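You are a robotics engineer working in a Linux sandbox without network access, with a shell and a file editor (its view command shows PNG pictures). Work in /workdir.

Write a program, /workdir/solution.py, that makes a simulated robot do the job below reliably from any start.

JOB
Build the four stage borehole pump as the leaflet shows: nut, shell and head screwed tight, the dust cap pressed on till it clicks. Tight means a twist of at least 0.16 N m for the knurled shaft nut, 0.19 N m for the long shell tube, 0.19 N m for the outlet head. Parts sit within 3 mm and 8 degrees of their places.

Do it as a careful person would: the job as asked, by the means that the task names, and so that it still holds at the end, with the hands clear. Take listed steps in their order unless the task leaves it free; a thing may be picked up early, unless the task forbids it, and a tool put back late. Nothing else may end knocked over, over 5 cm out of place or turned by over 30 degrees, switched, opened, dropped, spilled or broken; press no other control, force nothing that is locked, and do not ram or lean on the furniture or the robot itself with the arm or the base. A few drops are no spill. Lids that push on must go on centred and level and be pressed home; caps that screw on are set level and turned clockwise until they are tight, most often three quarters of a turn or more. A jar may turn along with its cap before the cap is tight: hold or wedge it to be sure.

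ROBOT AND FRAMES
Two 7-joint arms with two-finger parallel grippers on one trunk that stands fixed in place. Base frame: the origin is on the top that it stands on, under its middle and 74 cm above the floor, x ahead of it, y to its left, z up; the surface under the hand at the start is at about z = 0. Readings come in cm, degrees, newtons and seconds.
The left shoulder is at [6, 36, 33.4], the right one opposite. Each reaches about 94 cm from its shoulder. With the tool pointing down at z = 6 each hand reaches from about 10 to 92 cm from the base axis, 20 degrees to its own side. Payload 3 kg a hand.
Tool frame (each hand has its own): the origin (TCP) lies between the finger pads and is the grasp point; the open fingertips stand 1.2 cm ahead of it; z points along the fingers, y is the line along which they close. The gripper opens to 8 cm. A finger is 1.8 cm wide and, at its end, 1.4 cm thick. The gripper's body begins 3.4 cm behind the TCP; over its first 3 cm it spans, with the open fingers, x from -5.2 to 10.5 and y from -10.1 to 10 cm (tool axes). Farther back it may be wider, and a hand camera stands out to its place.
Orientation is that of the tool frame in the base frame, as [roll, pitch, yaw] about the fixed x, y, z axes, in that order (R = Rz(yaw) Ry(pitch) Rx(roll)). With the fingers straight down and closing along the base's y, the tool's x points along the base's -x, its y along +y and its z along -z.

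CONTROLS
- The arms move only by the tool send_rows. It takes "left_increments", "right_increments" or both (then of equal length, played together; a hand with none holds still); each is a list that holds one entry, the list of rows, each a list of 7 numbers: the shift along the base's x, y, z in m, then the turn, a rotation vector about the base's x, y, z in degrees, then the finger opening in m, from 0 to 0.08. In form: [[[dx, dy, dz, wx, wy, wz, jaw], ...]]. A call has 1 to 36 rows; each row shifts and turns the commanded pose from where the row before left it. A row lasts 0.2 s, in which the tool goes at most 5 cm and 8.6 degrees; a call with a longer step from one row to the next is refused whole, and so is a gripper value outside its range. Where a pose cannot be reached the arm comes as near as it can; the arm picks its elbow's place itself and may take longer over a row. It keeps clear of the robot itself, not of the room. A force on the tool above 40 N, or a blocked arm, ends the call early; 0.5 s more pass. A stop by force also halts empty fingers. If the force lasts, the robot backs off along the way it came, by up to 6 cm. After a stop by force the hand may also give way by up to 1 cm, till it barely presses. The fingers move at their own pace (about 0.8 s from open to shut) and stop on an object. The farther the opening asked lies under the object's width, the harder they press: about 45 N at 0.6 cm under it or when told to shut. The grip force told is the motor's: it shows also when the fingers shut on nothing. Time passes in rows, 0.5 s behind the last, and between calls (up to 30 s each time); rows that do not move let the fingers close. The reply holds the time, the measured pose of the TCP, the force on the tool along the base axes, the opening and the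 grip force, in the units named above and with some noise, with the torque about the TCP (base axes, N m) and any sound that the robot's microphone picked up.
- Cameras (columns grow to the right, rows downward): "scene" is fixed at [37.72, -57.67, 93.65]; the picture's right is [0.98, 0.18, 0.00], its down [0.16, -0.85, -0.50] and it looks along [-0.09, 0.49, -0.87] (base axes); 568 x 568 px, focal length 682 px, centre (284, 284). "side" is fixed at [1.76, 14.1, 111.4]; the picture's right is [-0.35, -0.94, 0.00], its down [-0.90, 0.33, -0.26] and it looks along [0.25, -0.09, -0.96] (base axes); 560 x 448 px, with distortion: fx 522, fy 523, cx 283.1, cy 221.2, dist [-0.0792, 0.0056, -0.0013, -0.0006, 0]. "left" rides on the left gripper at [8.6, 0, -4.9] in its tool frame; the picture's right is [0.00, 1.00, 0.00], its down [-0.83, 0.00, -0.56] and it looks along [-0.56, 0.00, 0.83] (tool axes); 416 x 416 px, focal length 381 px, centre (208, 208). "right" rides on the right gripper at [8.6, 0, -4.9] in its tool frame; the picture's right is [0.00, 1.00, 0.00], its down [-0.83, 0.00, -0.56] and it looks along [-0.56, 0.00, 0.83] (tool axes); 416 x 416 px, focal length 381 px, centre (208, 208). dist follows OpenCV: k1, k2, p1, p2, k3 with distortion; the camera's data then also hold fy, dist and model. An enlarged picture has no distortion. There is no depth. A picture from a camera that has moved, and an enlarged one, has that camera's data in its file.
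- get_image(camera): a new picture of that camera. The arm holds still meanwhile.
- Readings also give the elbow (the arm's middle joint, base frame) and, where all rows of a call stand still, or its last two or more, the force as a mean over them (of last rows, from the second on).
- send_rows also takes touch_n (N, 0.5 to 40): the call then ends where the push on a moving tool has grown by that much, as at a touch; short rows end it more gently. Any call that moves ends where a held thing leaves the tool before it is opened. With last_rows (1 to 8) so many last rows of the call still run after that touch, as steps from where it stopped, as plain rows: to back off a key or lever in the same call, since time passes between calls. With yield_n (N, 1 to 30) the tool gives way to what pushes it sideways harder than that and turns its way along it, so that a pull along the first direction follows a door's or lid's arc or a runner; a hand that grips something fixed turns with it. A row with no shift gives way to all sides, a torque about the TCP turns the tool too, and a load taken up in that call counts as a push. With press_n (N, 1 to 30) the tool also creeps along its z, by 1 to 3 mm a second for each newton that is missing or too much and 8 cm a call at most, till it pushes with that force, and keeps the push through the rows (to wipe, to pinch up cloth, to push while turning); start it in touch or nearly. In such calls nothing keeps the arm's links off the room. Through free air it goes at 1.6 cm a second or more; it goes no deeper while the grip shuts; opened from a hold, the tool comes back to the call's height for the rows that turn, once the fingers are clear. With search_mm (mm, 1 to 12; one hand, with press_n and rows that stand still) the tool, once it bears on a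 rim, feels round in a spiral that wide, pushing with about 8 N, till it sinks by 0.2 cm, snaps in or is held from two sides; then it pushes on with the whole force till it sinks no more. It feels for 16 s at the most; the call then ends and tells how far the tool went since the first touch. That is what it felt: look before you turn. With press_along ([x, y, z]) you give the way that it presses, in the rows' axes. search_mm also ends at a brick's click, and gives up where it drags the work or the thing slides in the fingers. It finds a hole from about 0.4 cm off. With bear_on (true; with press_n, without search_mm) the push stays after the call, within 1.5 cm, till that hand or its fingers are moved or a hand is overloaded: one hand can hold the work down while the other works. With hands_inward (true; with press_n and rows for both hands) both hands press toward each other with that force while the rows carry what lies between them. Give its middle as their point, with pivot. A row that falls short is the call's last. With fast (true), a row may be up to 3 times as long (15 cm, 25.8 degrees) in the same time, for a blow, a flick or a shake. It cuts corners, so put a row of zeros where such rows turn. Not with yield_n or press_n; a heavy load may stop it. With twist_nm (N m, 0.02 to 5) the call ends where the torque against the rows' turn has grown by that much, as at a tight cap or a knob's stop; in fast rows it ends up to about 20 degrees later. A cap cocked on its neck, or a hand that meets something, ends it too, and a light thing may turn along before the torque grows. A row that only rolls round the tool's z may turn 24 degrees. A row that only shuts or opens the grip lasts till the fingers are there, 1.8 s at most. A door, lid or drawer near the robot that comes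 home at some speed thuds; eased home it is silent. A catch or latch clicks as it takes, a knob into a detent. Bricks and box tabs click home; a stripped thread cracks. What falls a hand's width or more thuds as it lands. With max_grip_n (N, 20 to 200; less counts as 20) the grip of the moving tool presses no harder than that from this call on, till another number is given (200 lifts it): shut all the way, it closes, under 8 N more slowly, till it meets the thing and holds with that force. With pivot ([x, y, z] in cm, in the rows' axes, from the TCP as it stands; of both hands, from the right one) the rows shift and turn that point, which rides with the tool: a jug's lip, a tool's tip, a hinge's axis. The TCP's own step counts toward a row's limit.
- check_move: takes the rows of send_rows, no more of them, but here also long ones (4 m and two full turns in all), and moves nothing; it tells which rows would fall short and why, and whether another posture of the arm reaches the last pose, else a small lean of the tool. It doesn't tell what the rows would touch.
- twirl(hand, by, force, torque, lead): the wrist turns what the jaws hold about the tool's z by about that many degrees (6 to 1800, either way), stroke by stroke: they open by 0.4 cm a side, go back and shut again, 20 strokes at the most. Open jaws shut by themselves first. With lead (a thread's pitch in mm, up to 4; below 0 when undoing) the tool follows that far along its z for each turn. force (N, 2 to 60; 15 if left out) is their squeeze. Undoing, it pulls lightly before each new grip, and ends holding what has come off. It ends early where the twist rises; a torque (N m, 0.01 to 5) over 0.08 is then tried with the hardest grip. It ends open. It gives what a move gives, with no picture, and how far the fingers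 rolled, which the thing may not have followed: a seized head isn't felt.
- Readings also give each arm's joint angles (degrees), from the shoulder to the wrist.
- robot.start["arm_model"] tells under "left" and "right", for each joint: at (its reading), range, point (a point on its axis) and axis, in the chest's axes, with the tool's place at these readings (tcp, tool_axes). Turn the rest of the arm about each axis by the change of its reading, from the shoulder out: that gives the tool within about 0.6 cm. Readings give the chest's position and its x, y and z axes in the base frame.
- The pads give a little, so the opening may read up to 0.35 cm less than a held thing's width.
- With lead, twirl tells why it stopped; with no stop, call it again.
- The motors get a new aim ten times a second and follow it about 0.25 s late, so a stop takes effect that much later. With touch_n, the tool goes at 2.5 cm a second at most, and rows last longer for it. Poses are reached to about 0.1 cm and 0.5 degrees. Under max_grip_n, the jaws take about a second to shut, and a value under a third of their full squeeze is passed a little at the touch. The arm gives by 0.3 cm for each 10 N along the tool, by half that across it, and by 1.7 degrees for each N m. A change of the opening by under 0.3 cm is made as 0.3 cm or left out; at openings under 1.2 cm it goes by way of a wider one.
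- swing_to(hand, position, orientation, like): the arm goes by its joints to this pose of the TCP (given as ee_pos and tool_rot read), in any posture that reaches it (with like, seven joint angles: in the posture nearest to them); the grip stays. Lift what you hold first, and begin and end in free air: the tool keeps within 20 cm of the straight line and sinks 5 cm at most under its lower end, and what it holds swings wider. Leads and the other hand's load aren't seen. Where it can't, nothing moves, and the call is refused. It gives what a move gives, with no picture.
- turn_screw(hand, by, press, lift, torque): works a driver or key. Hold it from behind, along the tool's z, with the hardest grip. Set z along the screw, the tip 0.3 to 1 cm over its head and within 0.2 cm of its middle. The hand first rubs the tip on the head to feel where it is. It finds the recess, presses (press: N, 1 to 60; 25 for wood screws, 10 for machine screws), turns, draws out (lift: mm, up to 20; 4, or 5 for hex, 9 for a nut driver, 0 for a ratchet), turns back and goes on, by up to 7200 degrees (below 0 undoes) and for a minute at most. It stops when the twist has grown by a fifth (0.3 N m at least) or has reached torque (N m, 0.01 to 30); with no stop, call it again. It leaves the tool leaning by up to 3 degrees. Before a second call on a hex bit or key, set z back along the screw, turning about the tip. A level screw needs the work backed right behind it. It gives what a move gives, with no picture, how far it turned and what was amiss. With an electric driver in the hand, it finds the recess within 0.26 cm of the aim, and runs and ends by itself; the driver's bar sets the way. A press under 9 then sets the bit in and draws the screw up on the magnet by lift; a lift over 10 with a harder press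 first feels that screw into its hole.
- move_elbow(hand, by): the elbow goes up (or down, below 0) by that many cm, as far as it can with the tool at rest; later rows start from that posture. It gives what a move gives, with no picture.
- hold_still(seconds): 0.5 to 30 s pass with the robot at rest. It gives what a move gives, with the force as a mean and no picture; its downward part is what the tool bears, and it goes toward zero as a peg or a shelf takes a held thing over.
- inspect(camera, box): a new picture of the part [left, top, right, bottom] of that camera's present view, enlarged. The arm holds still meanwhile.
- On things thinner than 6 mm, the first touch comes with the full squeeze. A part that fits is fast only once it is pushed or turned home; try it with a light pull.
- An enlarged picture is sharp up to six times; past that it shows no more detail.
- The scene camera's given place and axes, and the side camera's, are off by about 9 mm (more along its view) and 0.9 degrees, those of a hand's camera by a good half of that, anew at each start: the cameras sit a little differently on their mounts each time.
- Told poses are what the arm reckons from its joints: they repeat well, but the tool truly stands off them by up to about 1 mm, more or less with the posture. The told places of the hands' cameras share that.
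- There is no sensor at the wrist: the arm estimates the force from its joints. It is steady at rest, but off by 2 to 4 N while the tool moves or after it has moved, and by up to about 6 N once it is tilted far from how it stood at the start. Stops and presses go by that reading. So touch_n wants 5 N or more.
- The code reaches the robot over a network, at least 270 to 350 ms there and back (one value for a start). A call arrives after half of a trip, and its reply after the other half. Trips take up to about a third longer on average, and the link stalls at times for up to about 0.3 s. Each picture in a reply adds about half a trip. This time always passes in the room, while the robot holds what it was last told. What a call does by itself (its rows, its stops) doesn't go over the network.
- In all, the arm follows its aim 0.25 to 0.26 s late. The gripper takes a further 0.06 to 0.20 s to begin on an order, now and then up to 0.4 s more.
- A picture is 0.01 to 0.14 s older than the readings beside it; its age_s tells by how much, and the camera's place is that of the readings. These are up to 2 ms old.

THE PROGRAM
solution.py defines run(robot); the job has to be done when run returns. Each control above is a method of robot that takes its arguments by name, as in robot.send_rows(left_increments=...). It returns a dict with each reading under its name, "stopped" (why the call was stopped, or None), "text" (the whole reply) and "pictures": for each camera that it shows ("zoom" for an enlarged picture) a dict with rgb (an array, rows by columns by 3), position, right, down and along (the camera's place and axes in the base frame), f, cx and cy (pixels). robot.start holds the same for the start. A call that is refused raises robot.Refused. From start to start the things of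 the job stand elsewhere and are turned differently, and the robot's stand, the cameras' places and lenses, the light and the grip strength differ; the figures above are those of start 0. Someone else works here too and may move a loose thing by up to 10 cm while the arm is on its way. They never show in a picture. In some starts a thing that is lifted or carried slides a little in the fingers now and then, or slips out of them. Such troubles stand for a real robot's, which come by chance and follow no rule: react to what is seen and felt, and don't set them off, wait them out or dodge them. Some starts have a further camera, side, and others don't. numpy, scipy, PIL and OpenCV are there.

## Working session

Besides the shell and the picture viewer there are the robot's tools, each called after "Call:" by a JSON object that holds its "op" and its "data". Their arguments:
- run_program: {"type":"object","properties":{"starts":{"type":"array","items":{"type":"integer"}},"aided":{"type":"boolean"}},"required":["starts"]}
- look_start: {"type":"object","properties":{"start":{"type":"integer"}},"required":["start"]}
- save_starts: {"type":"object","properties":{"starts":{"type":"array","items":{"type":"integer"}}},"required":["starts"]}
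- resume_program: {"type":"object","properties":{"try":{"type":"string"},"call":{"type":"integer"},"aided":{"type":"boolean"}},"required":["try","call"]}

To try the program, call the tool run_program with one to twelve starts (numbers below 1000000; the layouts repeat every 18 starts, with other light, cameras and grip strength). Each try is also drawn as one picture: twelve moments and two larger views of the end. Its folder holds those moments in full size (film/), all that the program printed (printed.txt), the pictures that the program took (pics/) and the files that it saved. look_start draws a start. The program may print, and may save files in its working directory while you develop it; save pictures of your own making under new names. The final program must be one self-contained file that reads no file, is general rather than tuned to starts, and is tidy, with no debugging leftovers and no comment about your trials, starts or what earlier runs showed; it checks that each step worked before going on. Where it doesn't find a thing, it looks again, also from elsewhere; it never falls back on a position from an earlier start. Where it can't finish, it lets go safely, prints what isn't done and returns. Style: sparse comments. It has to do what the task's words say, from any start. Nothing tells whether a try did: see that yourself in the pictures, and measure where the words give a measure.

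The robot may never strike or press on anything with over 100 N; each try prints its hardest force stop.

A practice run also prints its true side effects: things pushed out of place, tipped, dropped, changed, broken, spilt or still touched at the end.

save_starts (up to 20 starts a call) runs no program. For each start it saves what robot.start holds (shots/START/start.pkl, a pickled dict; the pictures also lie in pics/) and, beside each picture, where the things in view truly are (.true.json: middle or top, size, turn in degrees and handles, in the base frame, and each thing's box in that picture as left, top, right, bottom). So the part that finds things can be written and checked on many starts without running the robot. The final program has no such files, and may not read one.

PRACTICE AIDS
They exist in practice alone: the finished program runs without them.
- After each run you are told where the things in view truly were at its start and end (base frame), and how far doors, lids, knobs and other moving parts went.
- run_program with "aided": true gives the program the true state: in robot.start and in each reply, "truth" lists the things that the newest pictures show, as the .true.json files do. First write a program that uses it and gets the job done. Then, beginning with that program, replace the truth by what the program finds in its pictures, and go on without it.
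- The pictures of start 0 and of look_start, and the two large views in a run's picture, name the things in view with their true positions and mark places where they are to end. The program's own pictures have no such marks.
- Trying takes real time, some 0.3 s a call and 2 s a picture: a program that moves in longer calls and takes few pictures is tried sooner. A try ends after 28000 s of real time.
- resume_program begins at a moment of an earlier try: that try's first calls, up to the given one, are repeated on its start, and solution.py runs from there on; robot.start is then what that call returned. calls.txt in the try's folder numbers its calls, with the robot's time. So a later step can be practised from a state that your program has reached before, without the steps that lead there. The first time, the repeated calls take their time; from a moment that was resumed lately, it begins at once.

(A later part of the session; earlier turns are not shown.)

```bash
cd /workdir && sed -n 560,1060p solution.py
```

```text
        return self.p + self.R[:, 2] * self.shape.height / 2

    def tilt(self):
        return np.degrees(np.arccos(np.clip(self.R[2, 2], -1, 1)))

    def upright(self):
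        return self.tilt() < 4

    def span(self):
        return (GRIPS if self.upright() else WAISTS)[self.kind][0]

    def bearing(self):
        return np.degrees(np.arctan2(self.R[1, 2], self.R[0, 2]))

    def swap_ends(self):
        self.p, self.R = self.p + self.shape.height * self.R[:, 2], self.R * [1, -1, -1]

    def balls(self):
        r, h = self.shape.radius, self.shape.height
        size = min(r, h / 2, 1.4)
        levels = np.linspace(size, h - size, int((h - 2 * size) / size + 1.9))
        return np.array([[*(self.p + self.R @ ((r - size) * heading(a) + z * UP)), size + 0.2]
                         for a in range(0, 360, 60) for z in levels])

    def overlaps(self, other):
        return any(np.hypot(x - u, y - v) < 0.6 * (r + s) for x, y, r, _ in self.posts() for u, v, s, _ in other.posts())

    def posts(self):
        r, h = self.shape.radius, self.shape.height
        top = self.middle()[2] + self.shape.sag(self.R * [1, -1, -1])
        if abs(self.R[2, 2]) > 0.95:
            return [(*self.middle()[:2], r, top)]
        ends = np.linspace(min(r / 2, h / 2), max(h - r / 2, h / 2), int(h / r) + 1)
        return [(*(self.p + t * self.R[:, 2])[:2], 1.1 * r, top) for t in ends]


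def resting(kind, middle, tilt, bearing):
    R, shape = turn([0, 0, bearing]) @ turn([0, tilt, 0]), SHAPES[kind]
    return Thing(kind, np.r_[middle[:2], shape.sag(R)] - R[:, 2] * shape.height / 2, R)


# ---------------------------------------------------------------- motion

SWING_APART = 9.5


def strain(arm, q):
    """How awkward postures are."""
    tight = np.maximum(20 - np.minimum(q - arm.low, arm.high - q), 0)
    stretch = np.maximum(STRAIGHT_ELBOW + 30 - q[..., 3], 0)
    return ((tight ** 2).sum(-1) + stretch ** 2) / 200 + (np.abs(q[..., 2]) + np.abs(q[..., 4])) / 60 + (q[..., 4] / 60) ** 2


class Body:
    """The robot, its last readings and what it knows of the room."""

    def __init__(self, robot):
        self.robot = robot
        self.last = robot.start
        self.arms = {hand: Arm(robot.start, hand) for hand in HANDS}
        self.room = Room(self.arms)
        self.aim = {hand: self.pose(hand) for hand in HANDS}
        self.jaw = {hand: self.width(hand) for hand in HANDS}
        self.load = dict.fromkeys(HANDS)
        self.stations, self.events = {}, []
        for hand in HANDS:
            self.room.admit(self.balls(hand, self.joints(hand)))
        self.parked = {'left': np.array([0, -32, 0, 115, 0, 90, -20.0]), 'right': np.array([-40, -30, 0, 136, 0, 74, 0.0])}

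    def pose(self, hand):
        return (np.array(self.last[hand + '_ee_pos']),
                Rotation.from_euler('xyz', self.last[hand + '_tool_rot'], degrees=True).as_matrix())

    def joints(self, hand):
        return np.array(self.last[hand + '_joint angles'])

    def width(self, hand):
        return self.last[hand + '_grip_width']

    def twist(self, hand):
        return self.last[hand + '_wrist_torque'][2]

    def balls(self, hand, q):
        p, R, links = self.arms[hand].shape(q)
        return np.vstack([links, placed(hand_balls(self.width(hand), self.load[hand]), p, R)])

    def call(self, name, **arguments):
        try:
            self.last = getattr(self.robot, name)(**arguments)
        except self.robot.Refused as refusal:
            raise Trouble(f'{name} was refused: {refusal}') from None
        for line in self.last['text'].splitlines():
            if line.startswith('heard') or 'leant on' in line:
                self.events.append(line)
                print(line.capitalize() + '.')
        return self.last

    def rows(self, hand, rows, **options):
        """Plays rows of shift (cm) and turn; returns why they were stopped, or None."""
        for first in range(0, len(rows), 36):
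            part = np.array(rows[first:first + 36], float)
            sent = [[*(row[:3] / 100).tolist(), *row[3:].tolist(), min(self.jaw[hand], 8) / 100] for row in part]
            reply = self.call('send_rows', **{hand + '_increments': [sent]}, **options)
            p, R = self.aim[hand]
            for row in part:
                p, R = p + row[:3], turn(row[3:]) @ R
            short = 'press_n' not in options and np.linalg.norm(p - self.pose(hand)[0]) > 1
            self.aim[hand] = self.pose(hand) if reply['stopped'] or short or 'press_n' in options else (p, R)
            if reply['stopped'] or short:
                return reply['stopped'] or f'the {hand} hand fell short'
        return None

    def steps(self, hand, p, R=None, step=3.0):
        p0, R0 = self.aim[hand]
        shift, swing = p - p0, np.zeros(3) if R is None else rotvec(R @ R0.T)
        count = int(max(np.linalg.norm(shift) / step, np.linalg.norm(swing) / 8)) + 1
        return [np.r_[shift, swing] / count] * count

    def line(self, hand, p, R=None, step=3.0, **options):
        return self.rows(hand, self.steps(hand, p, R, step), **options)

    def trim(self, hand, p, R):
        """Works off what the arm lacks of a pose."""
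        for _ in range(3):
            at, turned = self.pose(hand)
            if np.linalg.norm(p - at) < 0.045 and np.linalg.norm(rotvec(R @ turned.T)) < 0.35:
                return
            self.line(hand, self.aim[hand][0] + 0.8 * (p - at), turn(0.8 * rotvec(R @ turned.T)) @ self.aim[hand][1])

    def grip(self, hand, opening, **options):
        self.jaw[hand] = opening
        self.rows(hand, [np.zeros(6)], **options)
        return self.width(hand)

    def gaps(self, hand, q, skip=None, opening=None, alone=False):
        """Clearance of postures, overall and to the other arm; alone takes that one as parked."""
        other = HANDS[hand == 'left']
        balls = self.balls(other, self.parked[other] if alone else self.joints(other))
        tool = hand_balls(self.width(hand) if opening is None else opening, self.load[hand])
        return self.room.gap(hand, np.atleast_2d(q), tool, balls, skip)

    def postures(self, hand, p, R, need=0.5, **options):
        """Clear postures for a pose, the best first, with their costs."""
        arm = self.arms[hand]
        q = arm.postures(p, R, 2.0)
        q = q[np.argsort(strain(arm, q))]
        for batch in filter(len, (q[:24], q[24::3])):
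            gap, apart = self.gaps(hand, batch, **options)
            cost = strain(arm, batch) + 0.3 * np.maximum(3 - gap, 0) + 2 * np.maximum(1 - gap, 0) + 0.1 * np.maximum(SWING_APART - apart, 0)
            order = [i for i in np.argsort(cost) if gap[i] > need]
            if order:
                return batch[order], cost[order]
        return q[:0], np.zeros(0)

    def clear(self, hand, q, margin, apart=0.0):
        """Whether a run of postures keeps a margin, of which less is asked near ends that are tight themselves."""
        gap, between = self.gaps(hand, q)
        travel = np.abs(q - q[0]).max(1)
        ends = np.minimum(gap[0] + travel / 30, gap[-1] + (travel[-1] - travel) / 30) - 0.3
        return bool((gap >= np.minimum(margin, ends)).all() and between.min() > apart)

    def clear_swing(self, hand, a, b, margin, shunned):
        if any(np.abs(end - q).max() < 4 for q in shunned for end in (a, b)):
            return False
        q = np.linspace(a, b, int(np.abs(b - a).max() / 2.5) + 3)
        p, R, _ = self.arms[hand].shape(q)
        if (np.linalg.norm(p - np.linspace(p[0], p[-1], len(p)), axis=1).max() > 16 or p[:, 2].min() < min(p[[0, -1], 2]) - 3
                or R[:, 2, 2].max() > R[[0, -1], 2, 2].max() + 0.25):
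            return False
        return self.clear(hand, q, margin, SWING_APART) and self.clear(hand, self.arms[hand].levelled(q), margin, SWING_APART - 2)

    def waypoints(self, hand):
        if hand not in self.stations:
            arm, found = self.arms[hand], []
            for reach, bearing, z, yaw in itertools.product((36, 52), range(-110, 111, 22), (15, 26, 40), (-70, 0, 70)):
                q = arm.postures(arm.shoulder * [1, 1, 0] + reach * heading(bearing) + z * UP, downward(bearing + yaw))
                if len(q):
                    elbow = arm.frames(q)[0][:, 3, 1]
                    found.append(q[np.argmin(strain(arm, q) + 0.3 * np.maximum(elbow - self.room.wall_y + 12, 0))])
            self.stations[hand] = np.array(found)
        return self.stations[hand]

    def escapes(self, hand, q, margin, tries):
        """A tree of clear straight ways from q, as postures and the index of each one's parent."""
        arm, chance = self.arms[hand], np.random.default_rng(tries)
        p, R, _ = arm.shape(q)
        out, home = unit((p - arm.shoulder) * [1, 1, 0]), unit(([36, arm.shoulder[1] / 4, 0] - p) * [1, 1, 0])
        shifts = [8 * UP, 16 * UP, 26 * UP, 10 * out + 5 * UP, 14 * out + 18 * UP, -10 * R[:, 2] + 2 * UP, -12 * out + 8 * UP]
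        shifts += [length * home + rise * UP for length, rise in ((7, 3), (14, 2), (14, 8), (22, 5), (22, 16), (30, 12))]
        if self.load[hand] is not None:
            shifts += [8 * heading(bearing) for bearing in range(0, 360, 60)]
        nodes, parents, scores = [q], [None], [0.0]
        for i in range(len(shifts) + tries):
            if i < len(shifts):
                parent, shift, swing = 0, shifts[i], np.zeros(3)
            else:
                parent = int(np.argmax(scores + chance.normal(0, 4, len(scores))))
                shift, swing = chance.normal(0, 7, 3) + 3 * UP, chance.normal(0, 1, 3) * [8, 8, 20]
            p, R, _ = arm.shape(nodes[parent])
            way = arm.follow(nodes[parent], p + shift, turn(swing) @ R)
            if way is not None and self.clear(hand, way, margin):
                gap, apart = self.gaps(hand, way[-1])
                if gap[0] > margin:
                    nodes.append(way[-1])
                    parents.append(parent)
                    scores.append(min(gap[0], 6) + min(apart[0], 14) - strain(arm, way[-1]))
        return nodes, parents

    def route(self, hand, goal, margin, tries, shunned):
        """Legs (straight or not, posture) to the goal, by a lazy search over waypoints; None if there is no way."""
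        arm, start = self.arms[hand], self.joints(hand)
        way = arm.follow(start, *arm.shape(goal)[:2]) if np.abs(goal - start).max() < 45 else None
        if way is not None and np.abs(way[-1] - goal).max() < 12 and self.clear(hand, way, margin):
            return [(True, goal)]
        if self.clear_swing(hand, start, goal, margin, shunned):
            return [(False, goal)]
        (exits, after), (entries, before) = (self.escapes(hand, q, margin, tries) for q in (start, goal))
        stations, end = self.waypoints(hand), len(exits)
        nodes = np.vstack([*exits, *entries, stations[self.gaps(hand, stations)[0] > margin]])
        straight = {(a, b) for b, a in enumerate(after) if b} | {(end + a, end + b) for a, b in enumerate(before) if a}
        cost = np.linalg.norm((nodes[:, None] - nodes) * [1, 1, 0.8, 1, 0.5, 0.5, 0.3], axis=-1) + 20
        if self.load[hand] is not None:
            cost += 4 * np.maximum(arm.shape(nodes)[0][:, 2] - 18, 0)
        usable = np.flatnonzero(self.gaps(hand, nodes)[1] > SWING_APART)
        queue, reached = [(0.0, 0.0, [0])], set()
        for _ in range(600):
            while queue and queue[0][2][-1] in reached:
                heapq.heappop(queue)
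            if not queue:
                break
            _, spent, path = heapq.heappop(queue)
            node = path[-1]
            if node and tuple(path[-2:]) not in straight and not self.clear_swing(hand, *nodes[path[-2:]], margin, shunned):
                continue
            if node == end:
                return [(leg in straight, nodes[leg[1]]) for leg in zip(path, path[1:])]
            reached.add(node)
            for other in {b for a, b in straight if a == node} | set(usable if node in usable else ()):
                total = spent + cost[node, other]
                heapq.heappush(queue, (total + 1.3 * cost[other, end] * (other != end), total, path + [int(other)]))
        return None

    def swing(self, hand, q):
        p, R, _ = self.arms[hand].shape(q)
        angles = Rotation.from_matrix(R).as_euler('xyz', degrees=True)
        stopped = self.call('swing_to', hand=hand, position=p.tolist(), orientation=angles.tolist(), like=q.tolist())['stopped']
        self.aim[hand] = self.pose(hand) if stopped else (p, R)
        return stopped

    def travel(self, hand, goal):
        """Follows a route, and plans anew where the elbow has drifted or a swing is refused."""
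        shunned = []
        for _ in range(10):
            for margin, tries in ((2.0, 0), (2.0, 40), (0.7, 0), (0.7, 120)):
                route = self.route(hand, goal, margin, tries, shunned)
                if route:
                    break
            else:
                break
            for straight, q in route:
                if not straight and not self.clear_swing(hand, self.joints(hand), q, 0.7 * margin, shunned):
                    break
                try:
                    stopped = self.line(hand, *self.arms[hand].shape(q)[:2]) if straight else self.swing(hand, q)
                except Trouble:
                    shunned += [q] + [self.joints(hand)] * (len(shunned) > 0)
                    break
                if stopped:
                    raise Trouble(stopped)
            else:
                return
        raise Trouble(f'no clear way for the {hand} arm')

    def park(self, hand):
        if np.abs(self.joints(hand) - self.parked[hand]).max() > 12:
            self.travel(hand, self.parked[hand])


# ---------------------------------------------------------------- finding things

# Bounds of red and of blue against green, and the radius and height at which a part shows its colour.
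GREY, BRASS = ((-0.055, 0.09), (-0.15, 0.06)), ((-0.01, 0.3), (-0.3, -0.06))
FACES = {'sleeve': (BRASS, 1.0, 1.4), 'bowl': (GREY, 1.6, 0.5), 'impeller': (GREY, 1.35, 0.6), 'nut': (GREY, 0.85, 1.2),
         'tube': (GREY, 2.63, TUBE_LENGTH), 'bearing': (BRASS, 1.7, 0.5), 'head': (BRASS, 1.8, 4.2),
         'diffuser': (((-1, -0.045), (0.05, 1)), 1.6, 0.75), 'valve': (((-1, -0.07), (-1, -0.03)), 0.3, 4.19),
         'cap': (((0.12, 2), (-0.07, 0.1)), 1.0, 2.07)}
NEEDED = dict.fromkeys(SHAPES, 1) | {'bowl': 4, 'impeller': 4, 'diffuser': 4}


def sight(picture, shape, pose, *covers):
    """pose(x) is the shape's pose in the base frame."""
    return Sight(picture, shape, lambda x: picture.relative(*pose(x)), covers)


def locate(thing, picture, spins=(0,)):
    """Fits a thing on the bench to a picture; returns it so placed, with how well the picture bears it out."""
    def pose(x):
        R = turn([0, 0, x[3]]) @ thing.R
        return x[:3] - R[:, 2] * thing.shape.height / 2, R

    edges, reaches = sight(picture, thing.shape, pose), (0.4, 0.25, 0.15, 0.08, 0.04, 0.03)
    middles = [thing.middle() + slide * thing.R[:, 2] for slide in ((-1, 0, 1) if thing.kind == 'tube' and thing.tilt() > 45 else (0,))]
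    x, support = max((fit([edges], [*middle, spin], [1, 1, 0.03, 20], reaches) for middle in middles for spin in spins),
                     key=lambda result: result[1])
    return Thing(thing.kind, *pose(x)), support


def tinted(kind, face, picture):
    bench = np.median(picture.tone[::4, ::4], (0, 1))
    if kind == 'impeller' and face[1] < 1.1 * bench[1] or kind == 'bowl' and face[1] > 1.35 * bench[1]:
        return False
    return all(low < value < high for value, (low, high) in zip((face[::2] - face[1]) / (face[1] + bench[1]), FACES[kind][0]))


def coloured(thing, picture):
    """Whether a picture has the colour of an upright part where that stands, and the bench round it."""
    def colour(radius, z):
        return np.median(picture.sample(picture.project(thing.p + [radius * heading(a) + z * UP for a in range(0, 360, 15)])), 0)

    def like_bench(rgb):
        return np.log(rgb[2] / rgb[0] * bench[0] / bench[2]) < 0.22

    _, radius, z = FACES[thing.kind]
    face, bench = colour(radius, z), np.median(picture.tone[::4, ::4], (0, 1))
    if thing.kind == 'sleeve':
        return like_bench(face)
    if thing.kind in ('nut', 'impeller') and not like_bench(colour(thing.shape.radius + 0.35, z)):
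        return False
    return tinted(thing.kind, face, picture)


def plausible(thing, picture):
    """Whether a part in any pose has its colour in a picture; steel mirrors what is round it."""
    face = np.median(picture.sample(picture.project(thing.p + thing.shape.body @ thing.R.T)), 0)
    return thing.kind in ('sleeve', 'tube', 'nut') or tinted(thing.kind, face, picture)


class Plan:
    """A picture redrawn as a map of the bench, in which outlines are voted for."""

    def __init__(self, picture, scale=6, half=36):
        self.picture, self.scale = picture, scale
        steps = np.arange(-half * scale, half * scale) / scale
        self.places = picture.ground(picture.centre, 0) + np.stack(np.meshgrid(steps, steps, [0], indexing='ij'), -1)[:, :, 0]
        pixels = picture.project(self.places)
        fingers = picture.behind_fingers((self.places[::4, ::4].reshape(-1, 3) - picture.p) @ picture.R).reshape(len(steps) // 4, -1)
        tone = np.log(picture.sample(pixels))
        shown = picture.inside(pixels) & ~ndimage.binary_dilation(fingers, iterations=2).repeat(4, 0).repeat(4, 1)
        dx, dy = np.gradient(tone, axis=(0, 1))
        # Edge directions as doubled angles, so that both senses of a contrast add up.
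        self.edges = np.dstack([dot(dx, dx) - dot(dy, dy), 2 * dot(dx, dy)]) * (shown / (dot(dx, dx) + dot(dy, dy) + 0.08 ** 2))[..., None]
        coolness = tone[..., 2] - tone[..., 0]
        self.grey = np.clip((coolness - np.median(coolness[shown]) - 0.08) / 0.15, 0, 1) * shown

    def votes(self, image, z, kernel):
        """Correlates a kernel with the map as it is for things at a height."""
        eye = self.picture.p
        grow, below = eye[2] / (eye[2] - z), (eye - self.places[0, 0])[:2] * self.scale
        warp = np.array([[grow, 0, below[1] * (1 - grow)], [0, grow, below[0] * (1 - grow)]])
        layers = np.atleast_3d(cv2.warpAffine(image, warp, image.shape[:2], flags=cv2.INTER_LINEAR | cv2.WARP_INVERSE_MAP))
        return sum(cv2.filter2D(layers[..., i].astype(np.float32), -1, part.astype(np.float32), borderType=cv2.BORDER_CONSTANT)
                   for i, part in enumerate(np.moveaxis(np.atleast_3d(kernel), -1, 0)))

    def outline(self, z, distance):
        """Votes for the outline that a signed distance, given on a grid, describes."""
        dx, dy = np.gradient(distance * self.scale)
        weight = np.exp(-0.5 * (distance / 0.13) ** 2)
        return self.votes(self.edges, z, np.dstack([dx * dx - dy * dy, 2 * dx * dy]) * (weight / weight.sum())[..., None])

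    def grid(self, half):
        steps = np.arange(-int(half * self.scale), int(half * self.scale) + 1) / self.scale
        return np.meshgrid(steps, steps, indexing='ij')

    def peaks(self, score, least):
        found = np.argwhere((score == ndimage.maximum_filter(score, 2 * self.scale)) & (score > least))
        found = [tuple(i) for i in found if self.picture.inside(self.picture.project(self.places[tuple(i)]), 12)]
        return sorted(found, key=lambda i: -score[i])

    def standing(self, kind):
        """Places where a part seems to stand."""
        shape = SHAPES[kind]
        spots = np.column_stack([shape.rims[:, 0], 0 * shape.rims[:, 0], shape.rims[:, 1]])
        rims = shape.rims[~shape.blocks(spots, 30 * UP)]
        score = np.mean([self.outline(z, np.hypot(*self.grid(r + 0.6)) - r) for r, z in rims], 0)
        return [(self.places[i], score[i]) for i in self.peaks(score, 0.25)]

    def slabs(self, length, width, z, bearings):
        """Places and bearings at which a grey oblong seems to lie."""
        x, y = self.grid(np.hypot(length, width) / 2 + 2)
        scores = []
        for c, s, _ in map(heading, bearings):
            distance = np.maximum(np.abs(c * x + s * y) - length / 2, np.abs(c * y - s * x) - width / 2)
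            inner, outer = (distance < -0.3) & (distance > -2.2), (distance > 0.3) & (distance < 1.8)
            scores.append(self.votes(self.grey, z, inner / inner.sum() - outer / outer.sum()) + self.outline(z, distance))
        score, best = np.max(scores, 0), np.argmax(scores, 0)
        return [(self.places[i], bearings[best[i]], score[i]) for i in self.peaks(score, 0.35)]

    def cells(self, points):
        eye = self.picture.p
        return (eye + (points - eye) * eye[2] / (eye[2] - points[..., 2:]) - self.places[0, 0])[..., :2] * self.scale

    def blank(self, shape, p, R):
        """Wipes out a thing that is accounted for."""
        points = [p + R @ ((r + 0.35) * heading(a) + z * UP) for r, z in shape.rims for a in range(0, 360, 20)]
        hull = cv2.convexHull(np.round(self.cells(np.array(points))[:, ::-1]).astype(np.int32))
        self.edges[cv2.fillConvexPoly(np.zeros(self.grey.shape, np.uint8), hull, 1) > 0] = 0

    def sweep(self, kind, tilts, places, reach):
        """For each way that a part may rest, where within reach of each place its edges fit best, as (score, thing)."""
        size = int(self.scale * (1.6 * np.hypot(SHAPES[kind].radius, SHAPES[kind].height / 2) + 0.5))
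        border = size + int(reach * self.scale)
        edges = cv2.GaussianBlur(self.edges.astype(np.float32), (0, 0), 0.7)
        step = 10 if kind == 'tube' else 20
        poses = [(tilt, bearing) for tilt in tilts for bearing in range(0, 360, step if tilt % 180 else 360)]
        found = []
        for place, (tilt, bearing) in itertools.product(places, poses):
            thing = resting(kind, place, tilt, bearing)
            points, ways = thing.shape.edges((self.picture.p - thing.p) @ thing.R, 0.3)
            at, ahead = (self.cells(thing.p + (points + lead * ways) @ thing.R.T) for lead in (0, 0.01))
            x, y = unit(ahead - at).T
            middle = np.round(self.cells(thing.middle())).astype(int)
            kernel = np.zeros((2 * size + 1, 2 * size + 1, 2), np.float32)
            cells = np.clip(np.round(at - middle).astype(int) + size, 0, 2 * size)
            np.add.at(kernel, tuple(cells.T), np.stack([y * y - x * x, -2 * x * y], -1))
            patch = cv2.warpAffine(edges, np.float32([[1, 0, border - middle[1]], [0, 1, border - middle[0]]]), (2 * border + 1,) * 2)
            score = cv2.matchTemplate(patch, kernel, cv2.TM_CCORR) / len(at)
            shift = np.array(np.unravel_index(np.argmax(score), score.shape)) - (border - size)
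            thing.p[:2] += shift / self.scale * (1 - thing.middle()[2] / self.picture.p[2])
            found.append((score.max(), thing))
        return sorted(found, key=lambda f: -f[0])


def find_base(pictures):
    """The place and turn of the pump's square plate, or None."""
    found = []
    for picture in pictures:
        for place, bearing, score in Plan(picture).slabs(11, 11, 0.7, range(-45, 45, 6))[:2]:
            edges = sight(picture, pump_shape(), lambda x: (x[:3], turn([0, 0, x[3]])))
            x, support = fit([edges], [*place, bearing], [1, 1, 0.01, 5], (0.5, 0.35, 0.25, 0.15, 0.08, 0.04))
            if score > 0.75 and support > 0.36:
                found.append((score + support, x))
    return max(found, key=lambda f: f[0])[1] if found else None


def find_things(picture, room, kinds):
    """What a picture shows of these kinds, as (mark, thing)."""
    plan, guesses = Plan(picture), []
    for kind in kinds:
        standing = [(Thing(kind, place), score - 0.15 * (kind == 'tube')) for place, score in plan.standing(kind)]
        guesses += [guess for guess in standing if coloured(guess[0], picture)]
        if kind == 'tube':
            slabs = plan.slabs(TUBE_LENGTH, 5.48, 2.74, range(0, 180, 6))
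            guesses += [(resting(kind, place, 90, bearing), score - 0.6) for place, bearing, score in slabs]
    fits = [(score, *locate(guess, picture)) for guess, score in guesses if score > 0.3 and room.shows(picture, guess)
            and room.off_plate(guess) > 0.5]
    return [(score + support, thing) for score, thing, support in fits if score + support > 0.8]


def find_strays(picture, room, kind, known):
    """Where a picture seems to show a part in any pose, the likeliest first; known are (shape, p, R) of other things."""
    plan = Plan(picture)
    for body in known:
        plan.blank(*body)
    tiles = [place for place in plan.places[36::60, 36::60].reshape(-1, 3) if picture.inside(picture.project(place), -30)]
    strays = []
    for score, guess in plan.sweep(kind, (0, *WAISTS[kind][2:]), tiles, 5.5):
        fresh = score > 0.15 and not any(guess.overlaps(other) for _, other in strays)
        if fresh and room.shows(picture, guess) and plausible(guess, picture):
            strays.append((score, guess))
    return strays


def posed(kind, pictures, place, covers):
    """The pose of a part near a place that close pictures bear out best, with how well they do."""
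    shape, tilts = SHAPES[kind], (0, 22, *WAISTS[kind][2:], *([158] if 180 in WAISTS[kind] else []))
    guesses = []
    for picture in pictures:
        ranked = Plan(picture, 10, 14).sweep(kind, tilts, [place], 3)
        guesses += [next(thing for _, thing in ranked if abs(thing.tilt() - tilt) < 1) for tilt in tilts]
        guesses += [thing for _, thing in ranked[1:3]]

    def refined(guess):
        def pose(x):
            R = turn(x[3:]) @ guess.R
            return guess.middle() + x[:3] - R[:, 2] * shape.height / 2, R

        sights = [sight(picture, shape, pose, *covers) for picture in pictures]
        x, support = fit(sights, np.zeros(6), [1, 1, 0.5, 15, 15, 15], (0.35, 0.2, 0.12, 0.07, 0.04, 0.03))
        thing = Thing(kind, *pose(x))
        low = thing.middle()[2] - shape.sag(thing.R)
        evidence = (support - 0.25) * np.sqrt(sum(len(edges.support) for edges in sights))
        return evidence - max(-8 * low, 3 * min(low, 0.3)), thing, support

    fits = [refined(guess) for guess in guesses]
    return max(fits, key=lambda result: result[0])[1:]


def sort_out(found, needed):
    """The things that explain the sightings best, one to a place and no more of a kind than are needed."""
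    places = []
    for mark, thing in sorted(found, key=lambda f: -f[0]):
```

```bash
cd /workdir && sed -n 1060,1400p solution.py
```

```text
    for mark, thing in sorted(found, key=lambda f: -f[0]):
        place = next((place for place in places if next(iter(place.values()))[1].overlaps(thing)), None)
        if place is None:
            places.append(place := {})
        place.setdefault(thing.kind, (mark, thing))
    slots = [kind for kind, count in needed.items() for _ in range(count)]
    marks = np.array([[place[kind][0] - 0.5 if kind in place else 0 for kind in slots] for place in places]).reshape(-1, len(slots))
    return [places[i][slots[j]][1] for i, j in zip(*linear_sum_assignment(-marks)) if marks[i, j] > 0]


# ---------------------------------------------------------------- looking

SURVEY = [('right', 42, -14), ('right', 44, -42), ('right', 16, -44), ('right', 10, -14), ('right', 12, 14),
          ('left', 42, 14), ('left', 44, 42), ('left', 22, 42)]
SECOND_LOOK = [('left', 32, 46), ('left', 54, 32), ('left', 28, 24), ('left', 8, 22), ('left', 46, 2), ('right', 26, 0),
               ('right', 6, -22), ('right', 28, -28), ('right', 54, -30), ('right', 30, -50)]
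PHASES = np.arange(0, 60, 3)


def view_pose(target, bearing, elevation, distance):
    """The tool pose whose camera looks at the target."""
    R = downward(bearing, elevation - 55.8)
    return target - R @ (CAMERA_AT + distance * CAMERA_AXES[:, 2]), R


class Eyes(Body):
    def __init__(self, robot):
        super().__init__(robot)
        self.mount = {hand: np.zeros(6) for hand in HANDS}
        self.base = {}
        self.base_yaw, self.phase, self.phase_marks = 0.0, None, np.zeros(len(PHASES))
        self.hand, self.held = 'right', None
        self.fitted, self.pump = [], pump_shape()

    def use(self, hand):
        self.park(HANDS[hand == 'left'])
        self.hand = hand

    def snap(self, hand, around=None, half=None):
        """A picture from a hand's camera, enlarged round a point if one is given."""
        self.call('hold_still', seconds=0.5)
        p, R = self.pose(hand)
        if around is None:
            reply = self.robot.get_image(camera=hand)
        else:
            seen = (around - p - R @ CAMERA_AT) @ R @ CAMERA_AXES
            size = np.clip(CAMERA_F * half / seen[2], 36, CAMERA_MIDDLE)
            u, v = np.clip(CAMERA_MIDDLE + CAMERA_F * seen[:2] / seen[2], size, 2 * CAMERA_MIDDLE - size)
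            reply = self.robot.inspect(camera=hand, box=[int(c) for c in (u - size, v - size, u + size, v + size)])
        picture = Picture(next(iter(reply['pictures'].values())), self.mount[hand], self.width(hand))
        picture.hand, picture.drift = hand, p - picture.tool[0]
        other = HANDS[hand == 'left']
        picture.arms = np.vstack([self.arms[hand].shape(self.joints(hand))[2][:21], self.balls(other, self.joints(other))])
        return picture

    def vantage(self, hand, target, distance, elevations, bearings=range(0, 360, 30)):
        """Goes to the handiest pose from which the camera has a free view of the target."""
        arm, other = self.arms[hand], HANDS[hand == 'left']
        blockers = np.vstack([self.arms[other].shape(self.parked[other])[2], self.room.mast])
        best = None
        for (rank, elevation), bearing in itertools.product(enumerate(elevations), bearings):
            p, R = view_pose(target, bearing, elevation, distance)
            if best and 0.5 * rank > best[0] or self.room.hand_gap(placed(hand_balls(8), p, R)) < 1.5:
                continue
            q, cost = self.postures(hand, p, R, 1.0, alone=True)
            if len(q):
                ray = np.linspace(np.r_[p + R @ CAMERA_AT, 0], np.r_[target, 0], 12)[2:]
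                free = min(ball_gaps(ray, np.vstack([blockers, arm.shape(q[0])[2][:21]])).min(), 6,
                           3 * self.room.fixed_gaps(ray[:-2]).min())
                cost = cost[0] + 0.5 * rank + 0.3 * (6 - free) + np.abs(q[0] - self.joints(hand)).max() / 100
                if best is None or cost < best[0]:
                    best = cost, q[0]
        if best is None:
            raise Trouble(f'the {hand} camera has no view of {np.round(target)}')
        self.use(hand)
        self.travel(hand, best[1])

    def two_views(self, hand, target, distance, elevations, half):
        """Enlarged pictures of a place from two sides, or from one if the arm gets to no other."""
        self.vantage(hand, target, distance, elevations, range(0, 360, 20))
        pictures = [self.snap(hand, target, half)]
        try:
            self.vantage(hand, target, distance, elevations, yaw_of(self.pose(hand)[1]) + np.array([-110, -90, -70, 70, 90, 110]))
        except Trouble:
            return pictures
        return pictures + [self.snap(hand, target, half)]

    def calibrate(self, hand, base):
        """Finds how the camera sits on its hand, where that hand has the pump's axis, and how the shaft's hexagon is turned."""
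        ahead = np.degrees(np.arctan2(*(base - self.arms[hand].shoulder)[1::-1]))
        outward = -np.sign(ahead)
        pictures = []
        self.use(hand)
        for yaw, lean, height, back in ((90, 0, 0.5, 0), (0, 25, 13, 0), (-90, 0, 0.5, 0), (-20, -22, 0, 10)):
            for share, aside in itertools.product((1, 0.7, 0.4), (0, 25, -25)):
                R = downward(ahead + outward * yaw + aside, share * lean)
                q, _ = self.postures(hand, base + (SHAFT_TOP + 3 + share * height) * UP - back * heading(yaw_of(R)), R)
                if len(q):
                    self.travel(hand, q[0])
                    pictures.append(self.snap(hand, base + 9 * UP, 13))
                    break
        if len(pictures) < 3:
            raise Trouble(f'the {hand} hand does not get round the pump')

        def sights(shape):
            return [Sight(picture, shape, lambda x, picture=picture: picture.relative(x[:3], turn([0, 0, x[3]]), x[4:]))
                    for picture in pictures]

        guess, leeway = np.r_[base[:2], 0, self.base_yaw, np.zeros(6)], np.array([1, 1, 0.01, 2, 1, 1, 1, 0.5, 0.5, 0.5])
        x, support = fit(sights(pump_shape()), guess, leeway, (0.7, 0.5, 0.35, 0.25, 0.15, 0.1, 0.06))
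        self.phase_marks += [fit(sights(Shape(SHAFT_OUTLINE, lines=hexagon(phase), core=0.45)), x, leeway / 100, [0.02])[1]
                             for phase in PHASES]
        self.phase = PHASES[np.argmax(ndimage.gaussian_filter1d(self.phase_marks, 1, mode='wrap'))]
        x, support = fit(sights(pump_shape((), self.phase)), x, leeway, (0.06, 0.04, 0.03), guess)
        if support < 0.3:
            raise Trouble(f'the {hand} camera does not make out the pump base')
        self.base[hand], self.base_yaw, self.mount[hand] = x[:3], x[3], x[4:]

    def views(self, views):
        """Pictures of the bench from high up, of those places that the arms get to."""
        for hand, x, y in views:
            try:
                self.vantage(hand, np.array([x, y, 0.0]), 46, (85, 72, 60, 50))
            except Trouble:
                continue
            yield self.snap(hand)

    def missing(self):
        counts = Counter(NEEDED)
        counts.subtract([kind for kind, _ in self.fitted] + [thing.kind for thing in [*self.room.things, self.held] if thing])
        return +counts

    def sightings(self, pictures, kinds):
        """What the pictures show, in the usual poses, of parts that are not accounted for."""
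        return [(mark, thing) for picture in pictures for mark, thing in find_things(picture, self.room, kinds)
                if not any(thing.overlaps(other) for other in self.room.things)]

    def bodies(self):
        return [(self.pump, self.base[self.hand], np.eye(3))] + [(thing.shape, thing.p, thing.R) for thing in self.room.things]

    def study(self, guess):
        """Looks closely at where a part seems to be; returns it as it rests there, or None."""
        size = np.hypot(guess.shape.radius, guess.shape.height / 2)
        for distance, hand in itertools.product((17, 26, 38), (self.hand, HANDS[self.hand == 'left'])):
            try:
                pictures = self.two_views(hand, guess.middle(), distance + 2 * size, (58, 70, 48, 85), size + 3)
                break
            except Trouble:
                continue
        else:
            return None
        covers = [body for body in self.bodies() if np.linalg.norm(body[1] - guess.middle()) < size + body[0].height + 3]
        thing, support = posed(guess.kind, pictures, guess.middle(), covers)
        middle = thing.middle()
        low = middle[2] - thing.shape.sag(thing.R)
        known = any(np.linalg.norm(other.middle() - middle) < 0.8 for other in self.room.things if other.kind == thing.kind)
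        possible = -0.5 < low < 5 and self.room.fixed_gaps(np.r_[middle, 0]) > 0
        if support < 0.4 or known or not possible or not any(plausible(thing, picture) for picture in pictures):
            return None
        if abs(thing.R[2, 2]) > 0.997:
            thing.R = tipped(thing.R, UP, np.sign(thing.R[2, 2]) * UP)
        thing.floor = max(low * (low > 0.3), 0.7 * (self.room.off_plate(thing) < 1.2))
        thing.p = middle - low * (low <= 0.3) * UP - thing.R[:, 2] * thing.shape.height / 2
        thing.studied = True
        return thing

    def search(self, kind, near=None):
        """Looks for a part that is missing, first round a place."""
        views, dismissed = SURVEY + SECOND_LOOK, []
        if near is not None:
            views = sorted(views, key=lambda view: np.hypot(view[1] - near[0], view[2] - near[1]))
            views = [(self.hand, *near[:2])] + views[:2] + [(HANDS[self.hand == 'left'], *near[:2])] + views[2:]
        for picture in self.views(views):
            guesses = sorted(self.sightings([picture], [kind]), key=lambda found: -found[0])[:2]
            strays = find_strays(picture, self.room, kind, self.bodies())
            for _, guess in guesses + strays[:2]:
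                if not any(guess.overlaps(other) for other in dismissed):
                    thing = self.study(guess)
                    if thing:
                        self.room.things.append(thing)
                        return
                    dismissed.append(guess)
        raise Trouble(f'the missing {kind} is nowhere to be seen')

    def look_again(self, thing):
        """Finds out where and how a part really rests."""
        self.room.things.remove(thing)
        seen = self.study(thing)
        if seen is None:
            return self.search(thing.kind, thing.middle())
        if seen.either_way and not seen.upright() and seen.R[:, 2] @ thing.R[:, 2] < 0:
            seen.swap_ends()
        seen.either_way = thing.either_way
        self.room.things.append(seen)

    def look_round(self):
        pictures = list(self.views(SURVEY))
        base = find_base(pictures)
        if base is None:
            base = find_base(list(self.views(SECOND_LOOK)))
        if base is None:
            raise Trouble('the pump base is nowhere to be seen')
        self.base_yaw = base[3]
        self.room.settle(base[:3], base[3])
        for hand in HANDS:
            self.calibrate(hand, base[:3])
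        self.room.settle(self.base[self.hand], self.base_yaw)
        for picture in pictures:
            picture.p, picture.R = picture.mounted(self.mount[picture.hand])
        self.room.things = sort_out(self.sightings(pictures, NEEDED), NEEDED)
        while self.missing():
            self.search(next(iter(self.missing())))


# ---------------------------------------------------------------- picking and placing

# Leans of the hand with what each costs. At 45 degrees the shaft passes the palm, so a part can be lowered far down it.
LEVEL = {0: 0.0}
STEEP = {0: 0.0, 20: 0.6, -20: 0.6, 10: 0.9, -10: 0.9, 32: 1.0, -27: 1.2, 45: 1.2, 50: 1.6, -31: 1.8, 55: 2.0}
DEEP = {45: 0.0, 50: 0.6, 55: 1.5}
BACKWARD = {-45: 0.0}
HOVER, LIFT, REGRASP = 8.0, 1.5, 3.5
Grasp = namedtuple('Grasp', 'cost hand yaw lean roll above')


def grasp_pose(thing, yaw, lean, roll=0):
    """The tool pose on a part; one that lies can also be taken with the hand rolled about it."""
    R = downward(yaw, lean)
    pad = R @ [-0.7 * np.clip(lean / 40, -1, 1), 0, 1.2] * [1, 1, 0]
    tip = 1.2 * abs(R[2, 2]) + 0.9 * abs(R[2, 0])
    if thing.upright():
        return thing.middle() * [1, 1, 0] - pad + (thing.p[2] + GRIPS[thing.kind][1] + tip - 0.3 * (lean < -40)) * UP, R
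    waist, about = thing.p + WAISTS[thing.kind][1] * thing.R[:, 2], turn(roll * thing.R[:, 2])
    return waist + about @ (max(thing.floor + 0.2 + tip - waist[2], 0.1 + abs(roll) / 50) * (UP - pad / tip)), about @ R


def righting_grasps(thing):
    """Grasps of a part that is not upright, as (cost, yaw, lean, roll); those cost least that let it be set down the straightest."""
    tilt = thing.tilt()
    low, high = (-60, 90) if thing.kind == 'tube' else (-32, 58)
    sides = itertools.product(range(0, 360, 10), (-1, 1)) if tilt > 175 else [(thing.bearing(), -1), (thing.bearing() + 180, 1)]
    rolls = (0, -12, 12, -22, 22) if thing.kind == 'tube' else (0,)
    for (yaw, sense), lean, roll in itertools.product(sides, (-31, -27, -12, 0, 20, 35, 45, 50, 56), rolls):
        after = lean + sense * tilt
        short = max(low - after, after - high, 0)
        if short < 125 and ball_gaps(placed(HAND_BALLS, *grasp_pose(thing, yaw, lean)), thing.balls()).min() > -0.2:
            yield short / 6 + abs(after) / 60 + abs(roll) / 10 + 0.4 * (not -30 < lean < 48), yaw, lean, roll


def opening_for(span):
    return min(span + 1.8, 8.0)


class Hands(Eyes):
    def __init__(self, robot):
        super().__init__(robot)
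        self.span, self.failed = 0.0, []

    def has_failed(self, thing, hand, yaw, lean):
        """Whether a like approach to the part's place has come to nothing before."""
        return any((hand, lean) == (other, tilt) and abs(wrap(yaw - turned)) < 25 and np.linalg.norm(place - thing.middle()) < 1.5
                   for place, other, turned, tilt in self.failed)

    def approach(self, hand, q, thing, opening):
        """The posture at which a clear way to the grasp at q begins, or None."""
        arm = self.arms[hand]
        p, R, _ = arm.shape(q)
        rise = arm.follow(q, p + LIFT * UP, R)
        for steep in (0, 0.7, 3) if rise is not None else ():
            way = arm.follow(rise[-1], p + LIFT * UP + (HOVER - LIFT) * unit(steep * UP - R[:, 2]), R)
            if way is not None and self.gaps(hand, way, thing, opening, True)[0].min() > 0.4:
                return way[-1]
        return None

    def best_grasp(self, thing, leans, limit=np.inf):
        """The handiest grasp under a limit of cost, or None."""
        best, opening = None, opening_for(thing.span())
        ways = [(extra, yaw, lean, 0) for lean, extra in leans.items() for yaw in range(0, 360, 10)]
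        for extra, yaw, lean, roll in sorted(ways if thing.upright() else righting_grasps(thing)):
            p, R = grasp_pose(thing, yaw, lean, roll)
            if extra > limit or self.room.hand_gap(placed(hand_balls(opening), p, R), thing) < 0.25:
                continue
            for hand in HANDS:
                if self.has_failed(thing, hand, yaw, lean):
                    continue
                postures, costs = self.postures(hand, p, R, 0.25, skip=thing, opening=opening, alone=True)
                for q, cost in zip(postures[:6:2], costs[:6:2] + extra + 0.3 * (hand != self.hand)):
                    above = self.approach(hand, q, thing, opening) if cost < limit else None
                    if above is not None:
                        best, limit = Grasp(cost, hand, yaw, lean, roll, above), cost
        return best

    def choose(self, things, leans):
        """The handiest of the things with its grasp, or None."""
        best = None
        for thing in things:
            grasp = self.best_grasp(thing, leans, best[1].cost if best else np.inf)
            best = (thing, grasp) if grasp else best
            if thing.either_way and not thing.upright():
                thing.swap_ends()
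                grasp = self.best_grasp(thing, leans, best[1].cost if best else np.inf)
                best = (thing, grasp) if grasp else best
                if not grasp:
                    thing.swap_ends()
        return best

    def reachable(self, hand, *places):
        shifts = np.diff([self.aim[hand][0], *places], axis=0) / 100
        rows = [[*shift.tolist(), 0, 0, 0, min(self.jaw[hand], 8) / 100] for shift in shifts]
        return 'fall short' not in self.robot.check_move(**{hand + '_increments': [rows]})['text']

    def holds(self):
        return abs(self.width(self.hand) + 0.2 - self.span) < 0.5 and self.last[self.hand + '_finger_force'] > 8

    def take(self, thing, grasp):
        """One try at a grasp; tells whether the thing is in hand."""
        _, hand, yaw, lean, roll, above = grasp
        self.failed.append((thing.middle(), hand, yaw, lean))
        self.span = thing.span()
        try:
            self.use(hand)
            self.grip(hand, opening_for(self.span))
            self.travel(hand, above)
        except Trouble:
            return False
        picture = self.snap(hand, thing.middle(), np.hypot(thing.shape.radius, thing.shape.height / 2) + 1.5)
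        seen, support = locate(thing, picture, range(0, 60, 12) if thing.kind == 'impeller' and thing.upright() else [0])
        if support < (0.27 if thing.studied or thing.kind == 'tube' else 0.5):
            print(f'The {thing.kind} is not where it was seen.')
            self.look_again(thing)
            return False
        thing.p, thing.R = seen.p, seen.R
        if 4 <= thing.tilt() <= 175:
            yaw += wrap(thing.bearing() - yaw, 180)
        p, R = grasp_pose(thing, yaw, lean, roll)
        hover, goal = self.aim[hand][0], p + picture.drift
        if not self.reachable(hand, goal + LIFT * UP, goal):
            return False
        if self.line(hand, goal + LIFT * UP, R, 1.0, touch_n=9) or self.line(hand, goal, R, 0.5, touch_n=9):
            print(f'Something is in the way to the {thing.kind}.')
            self.line(hand, hover)
```

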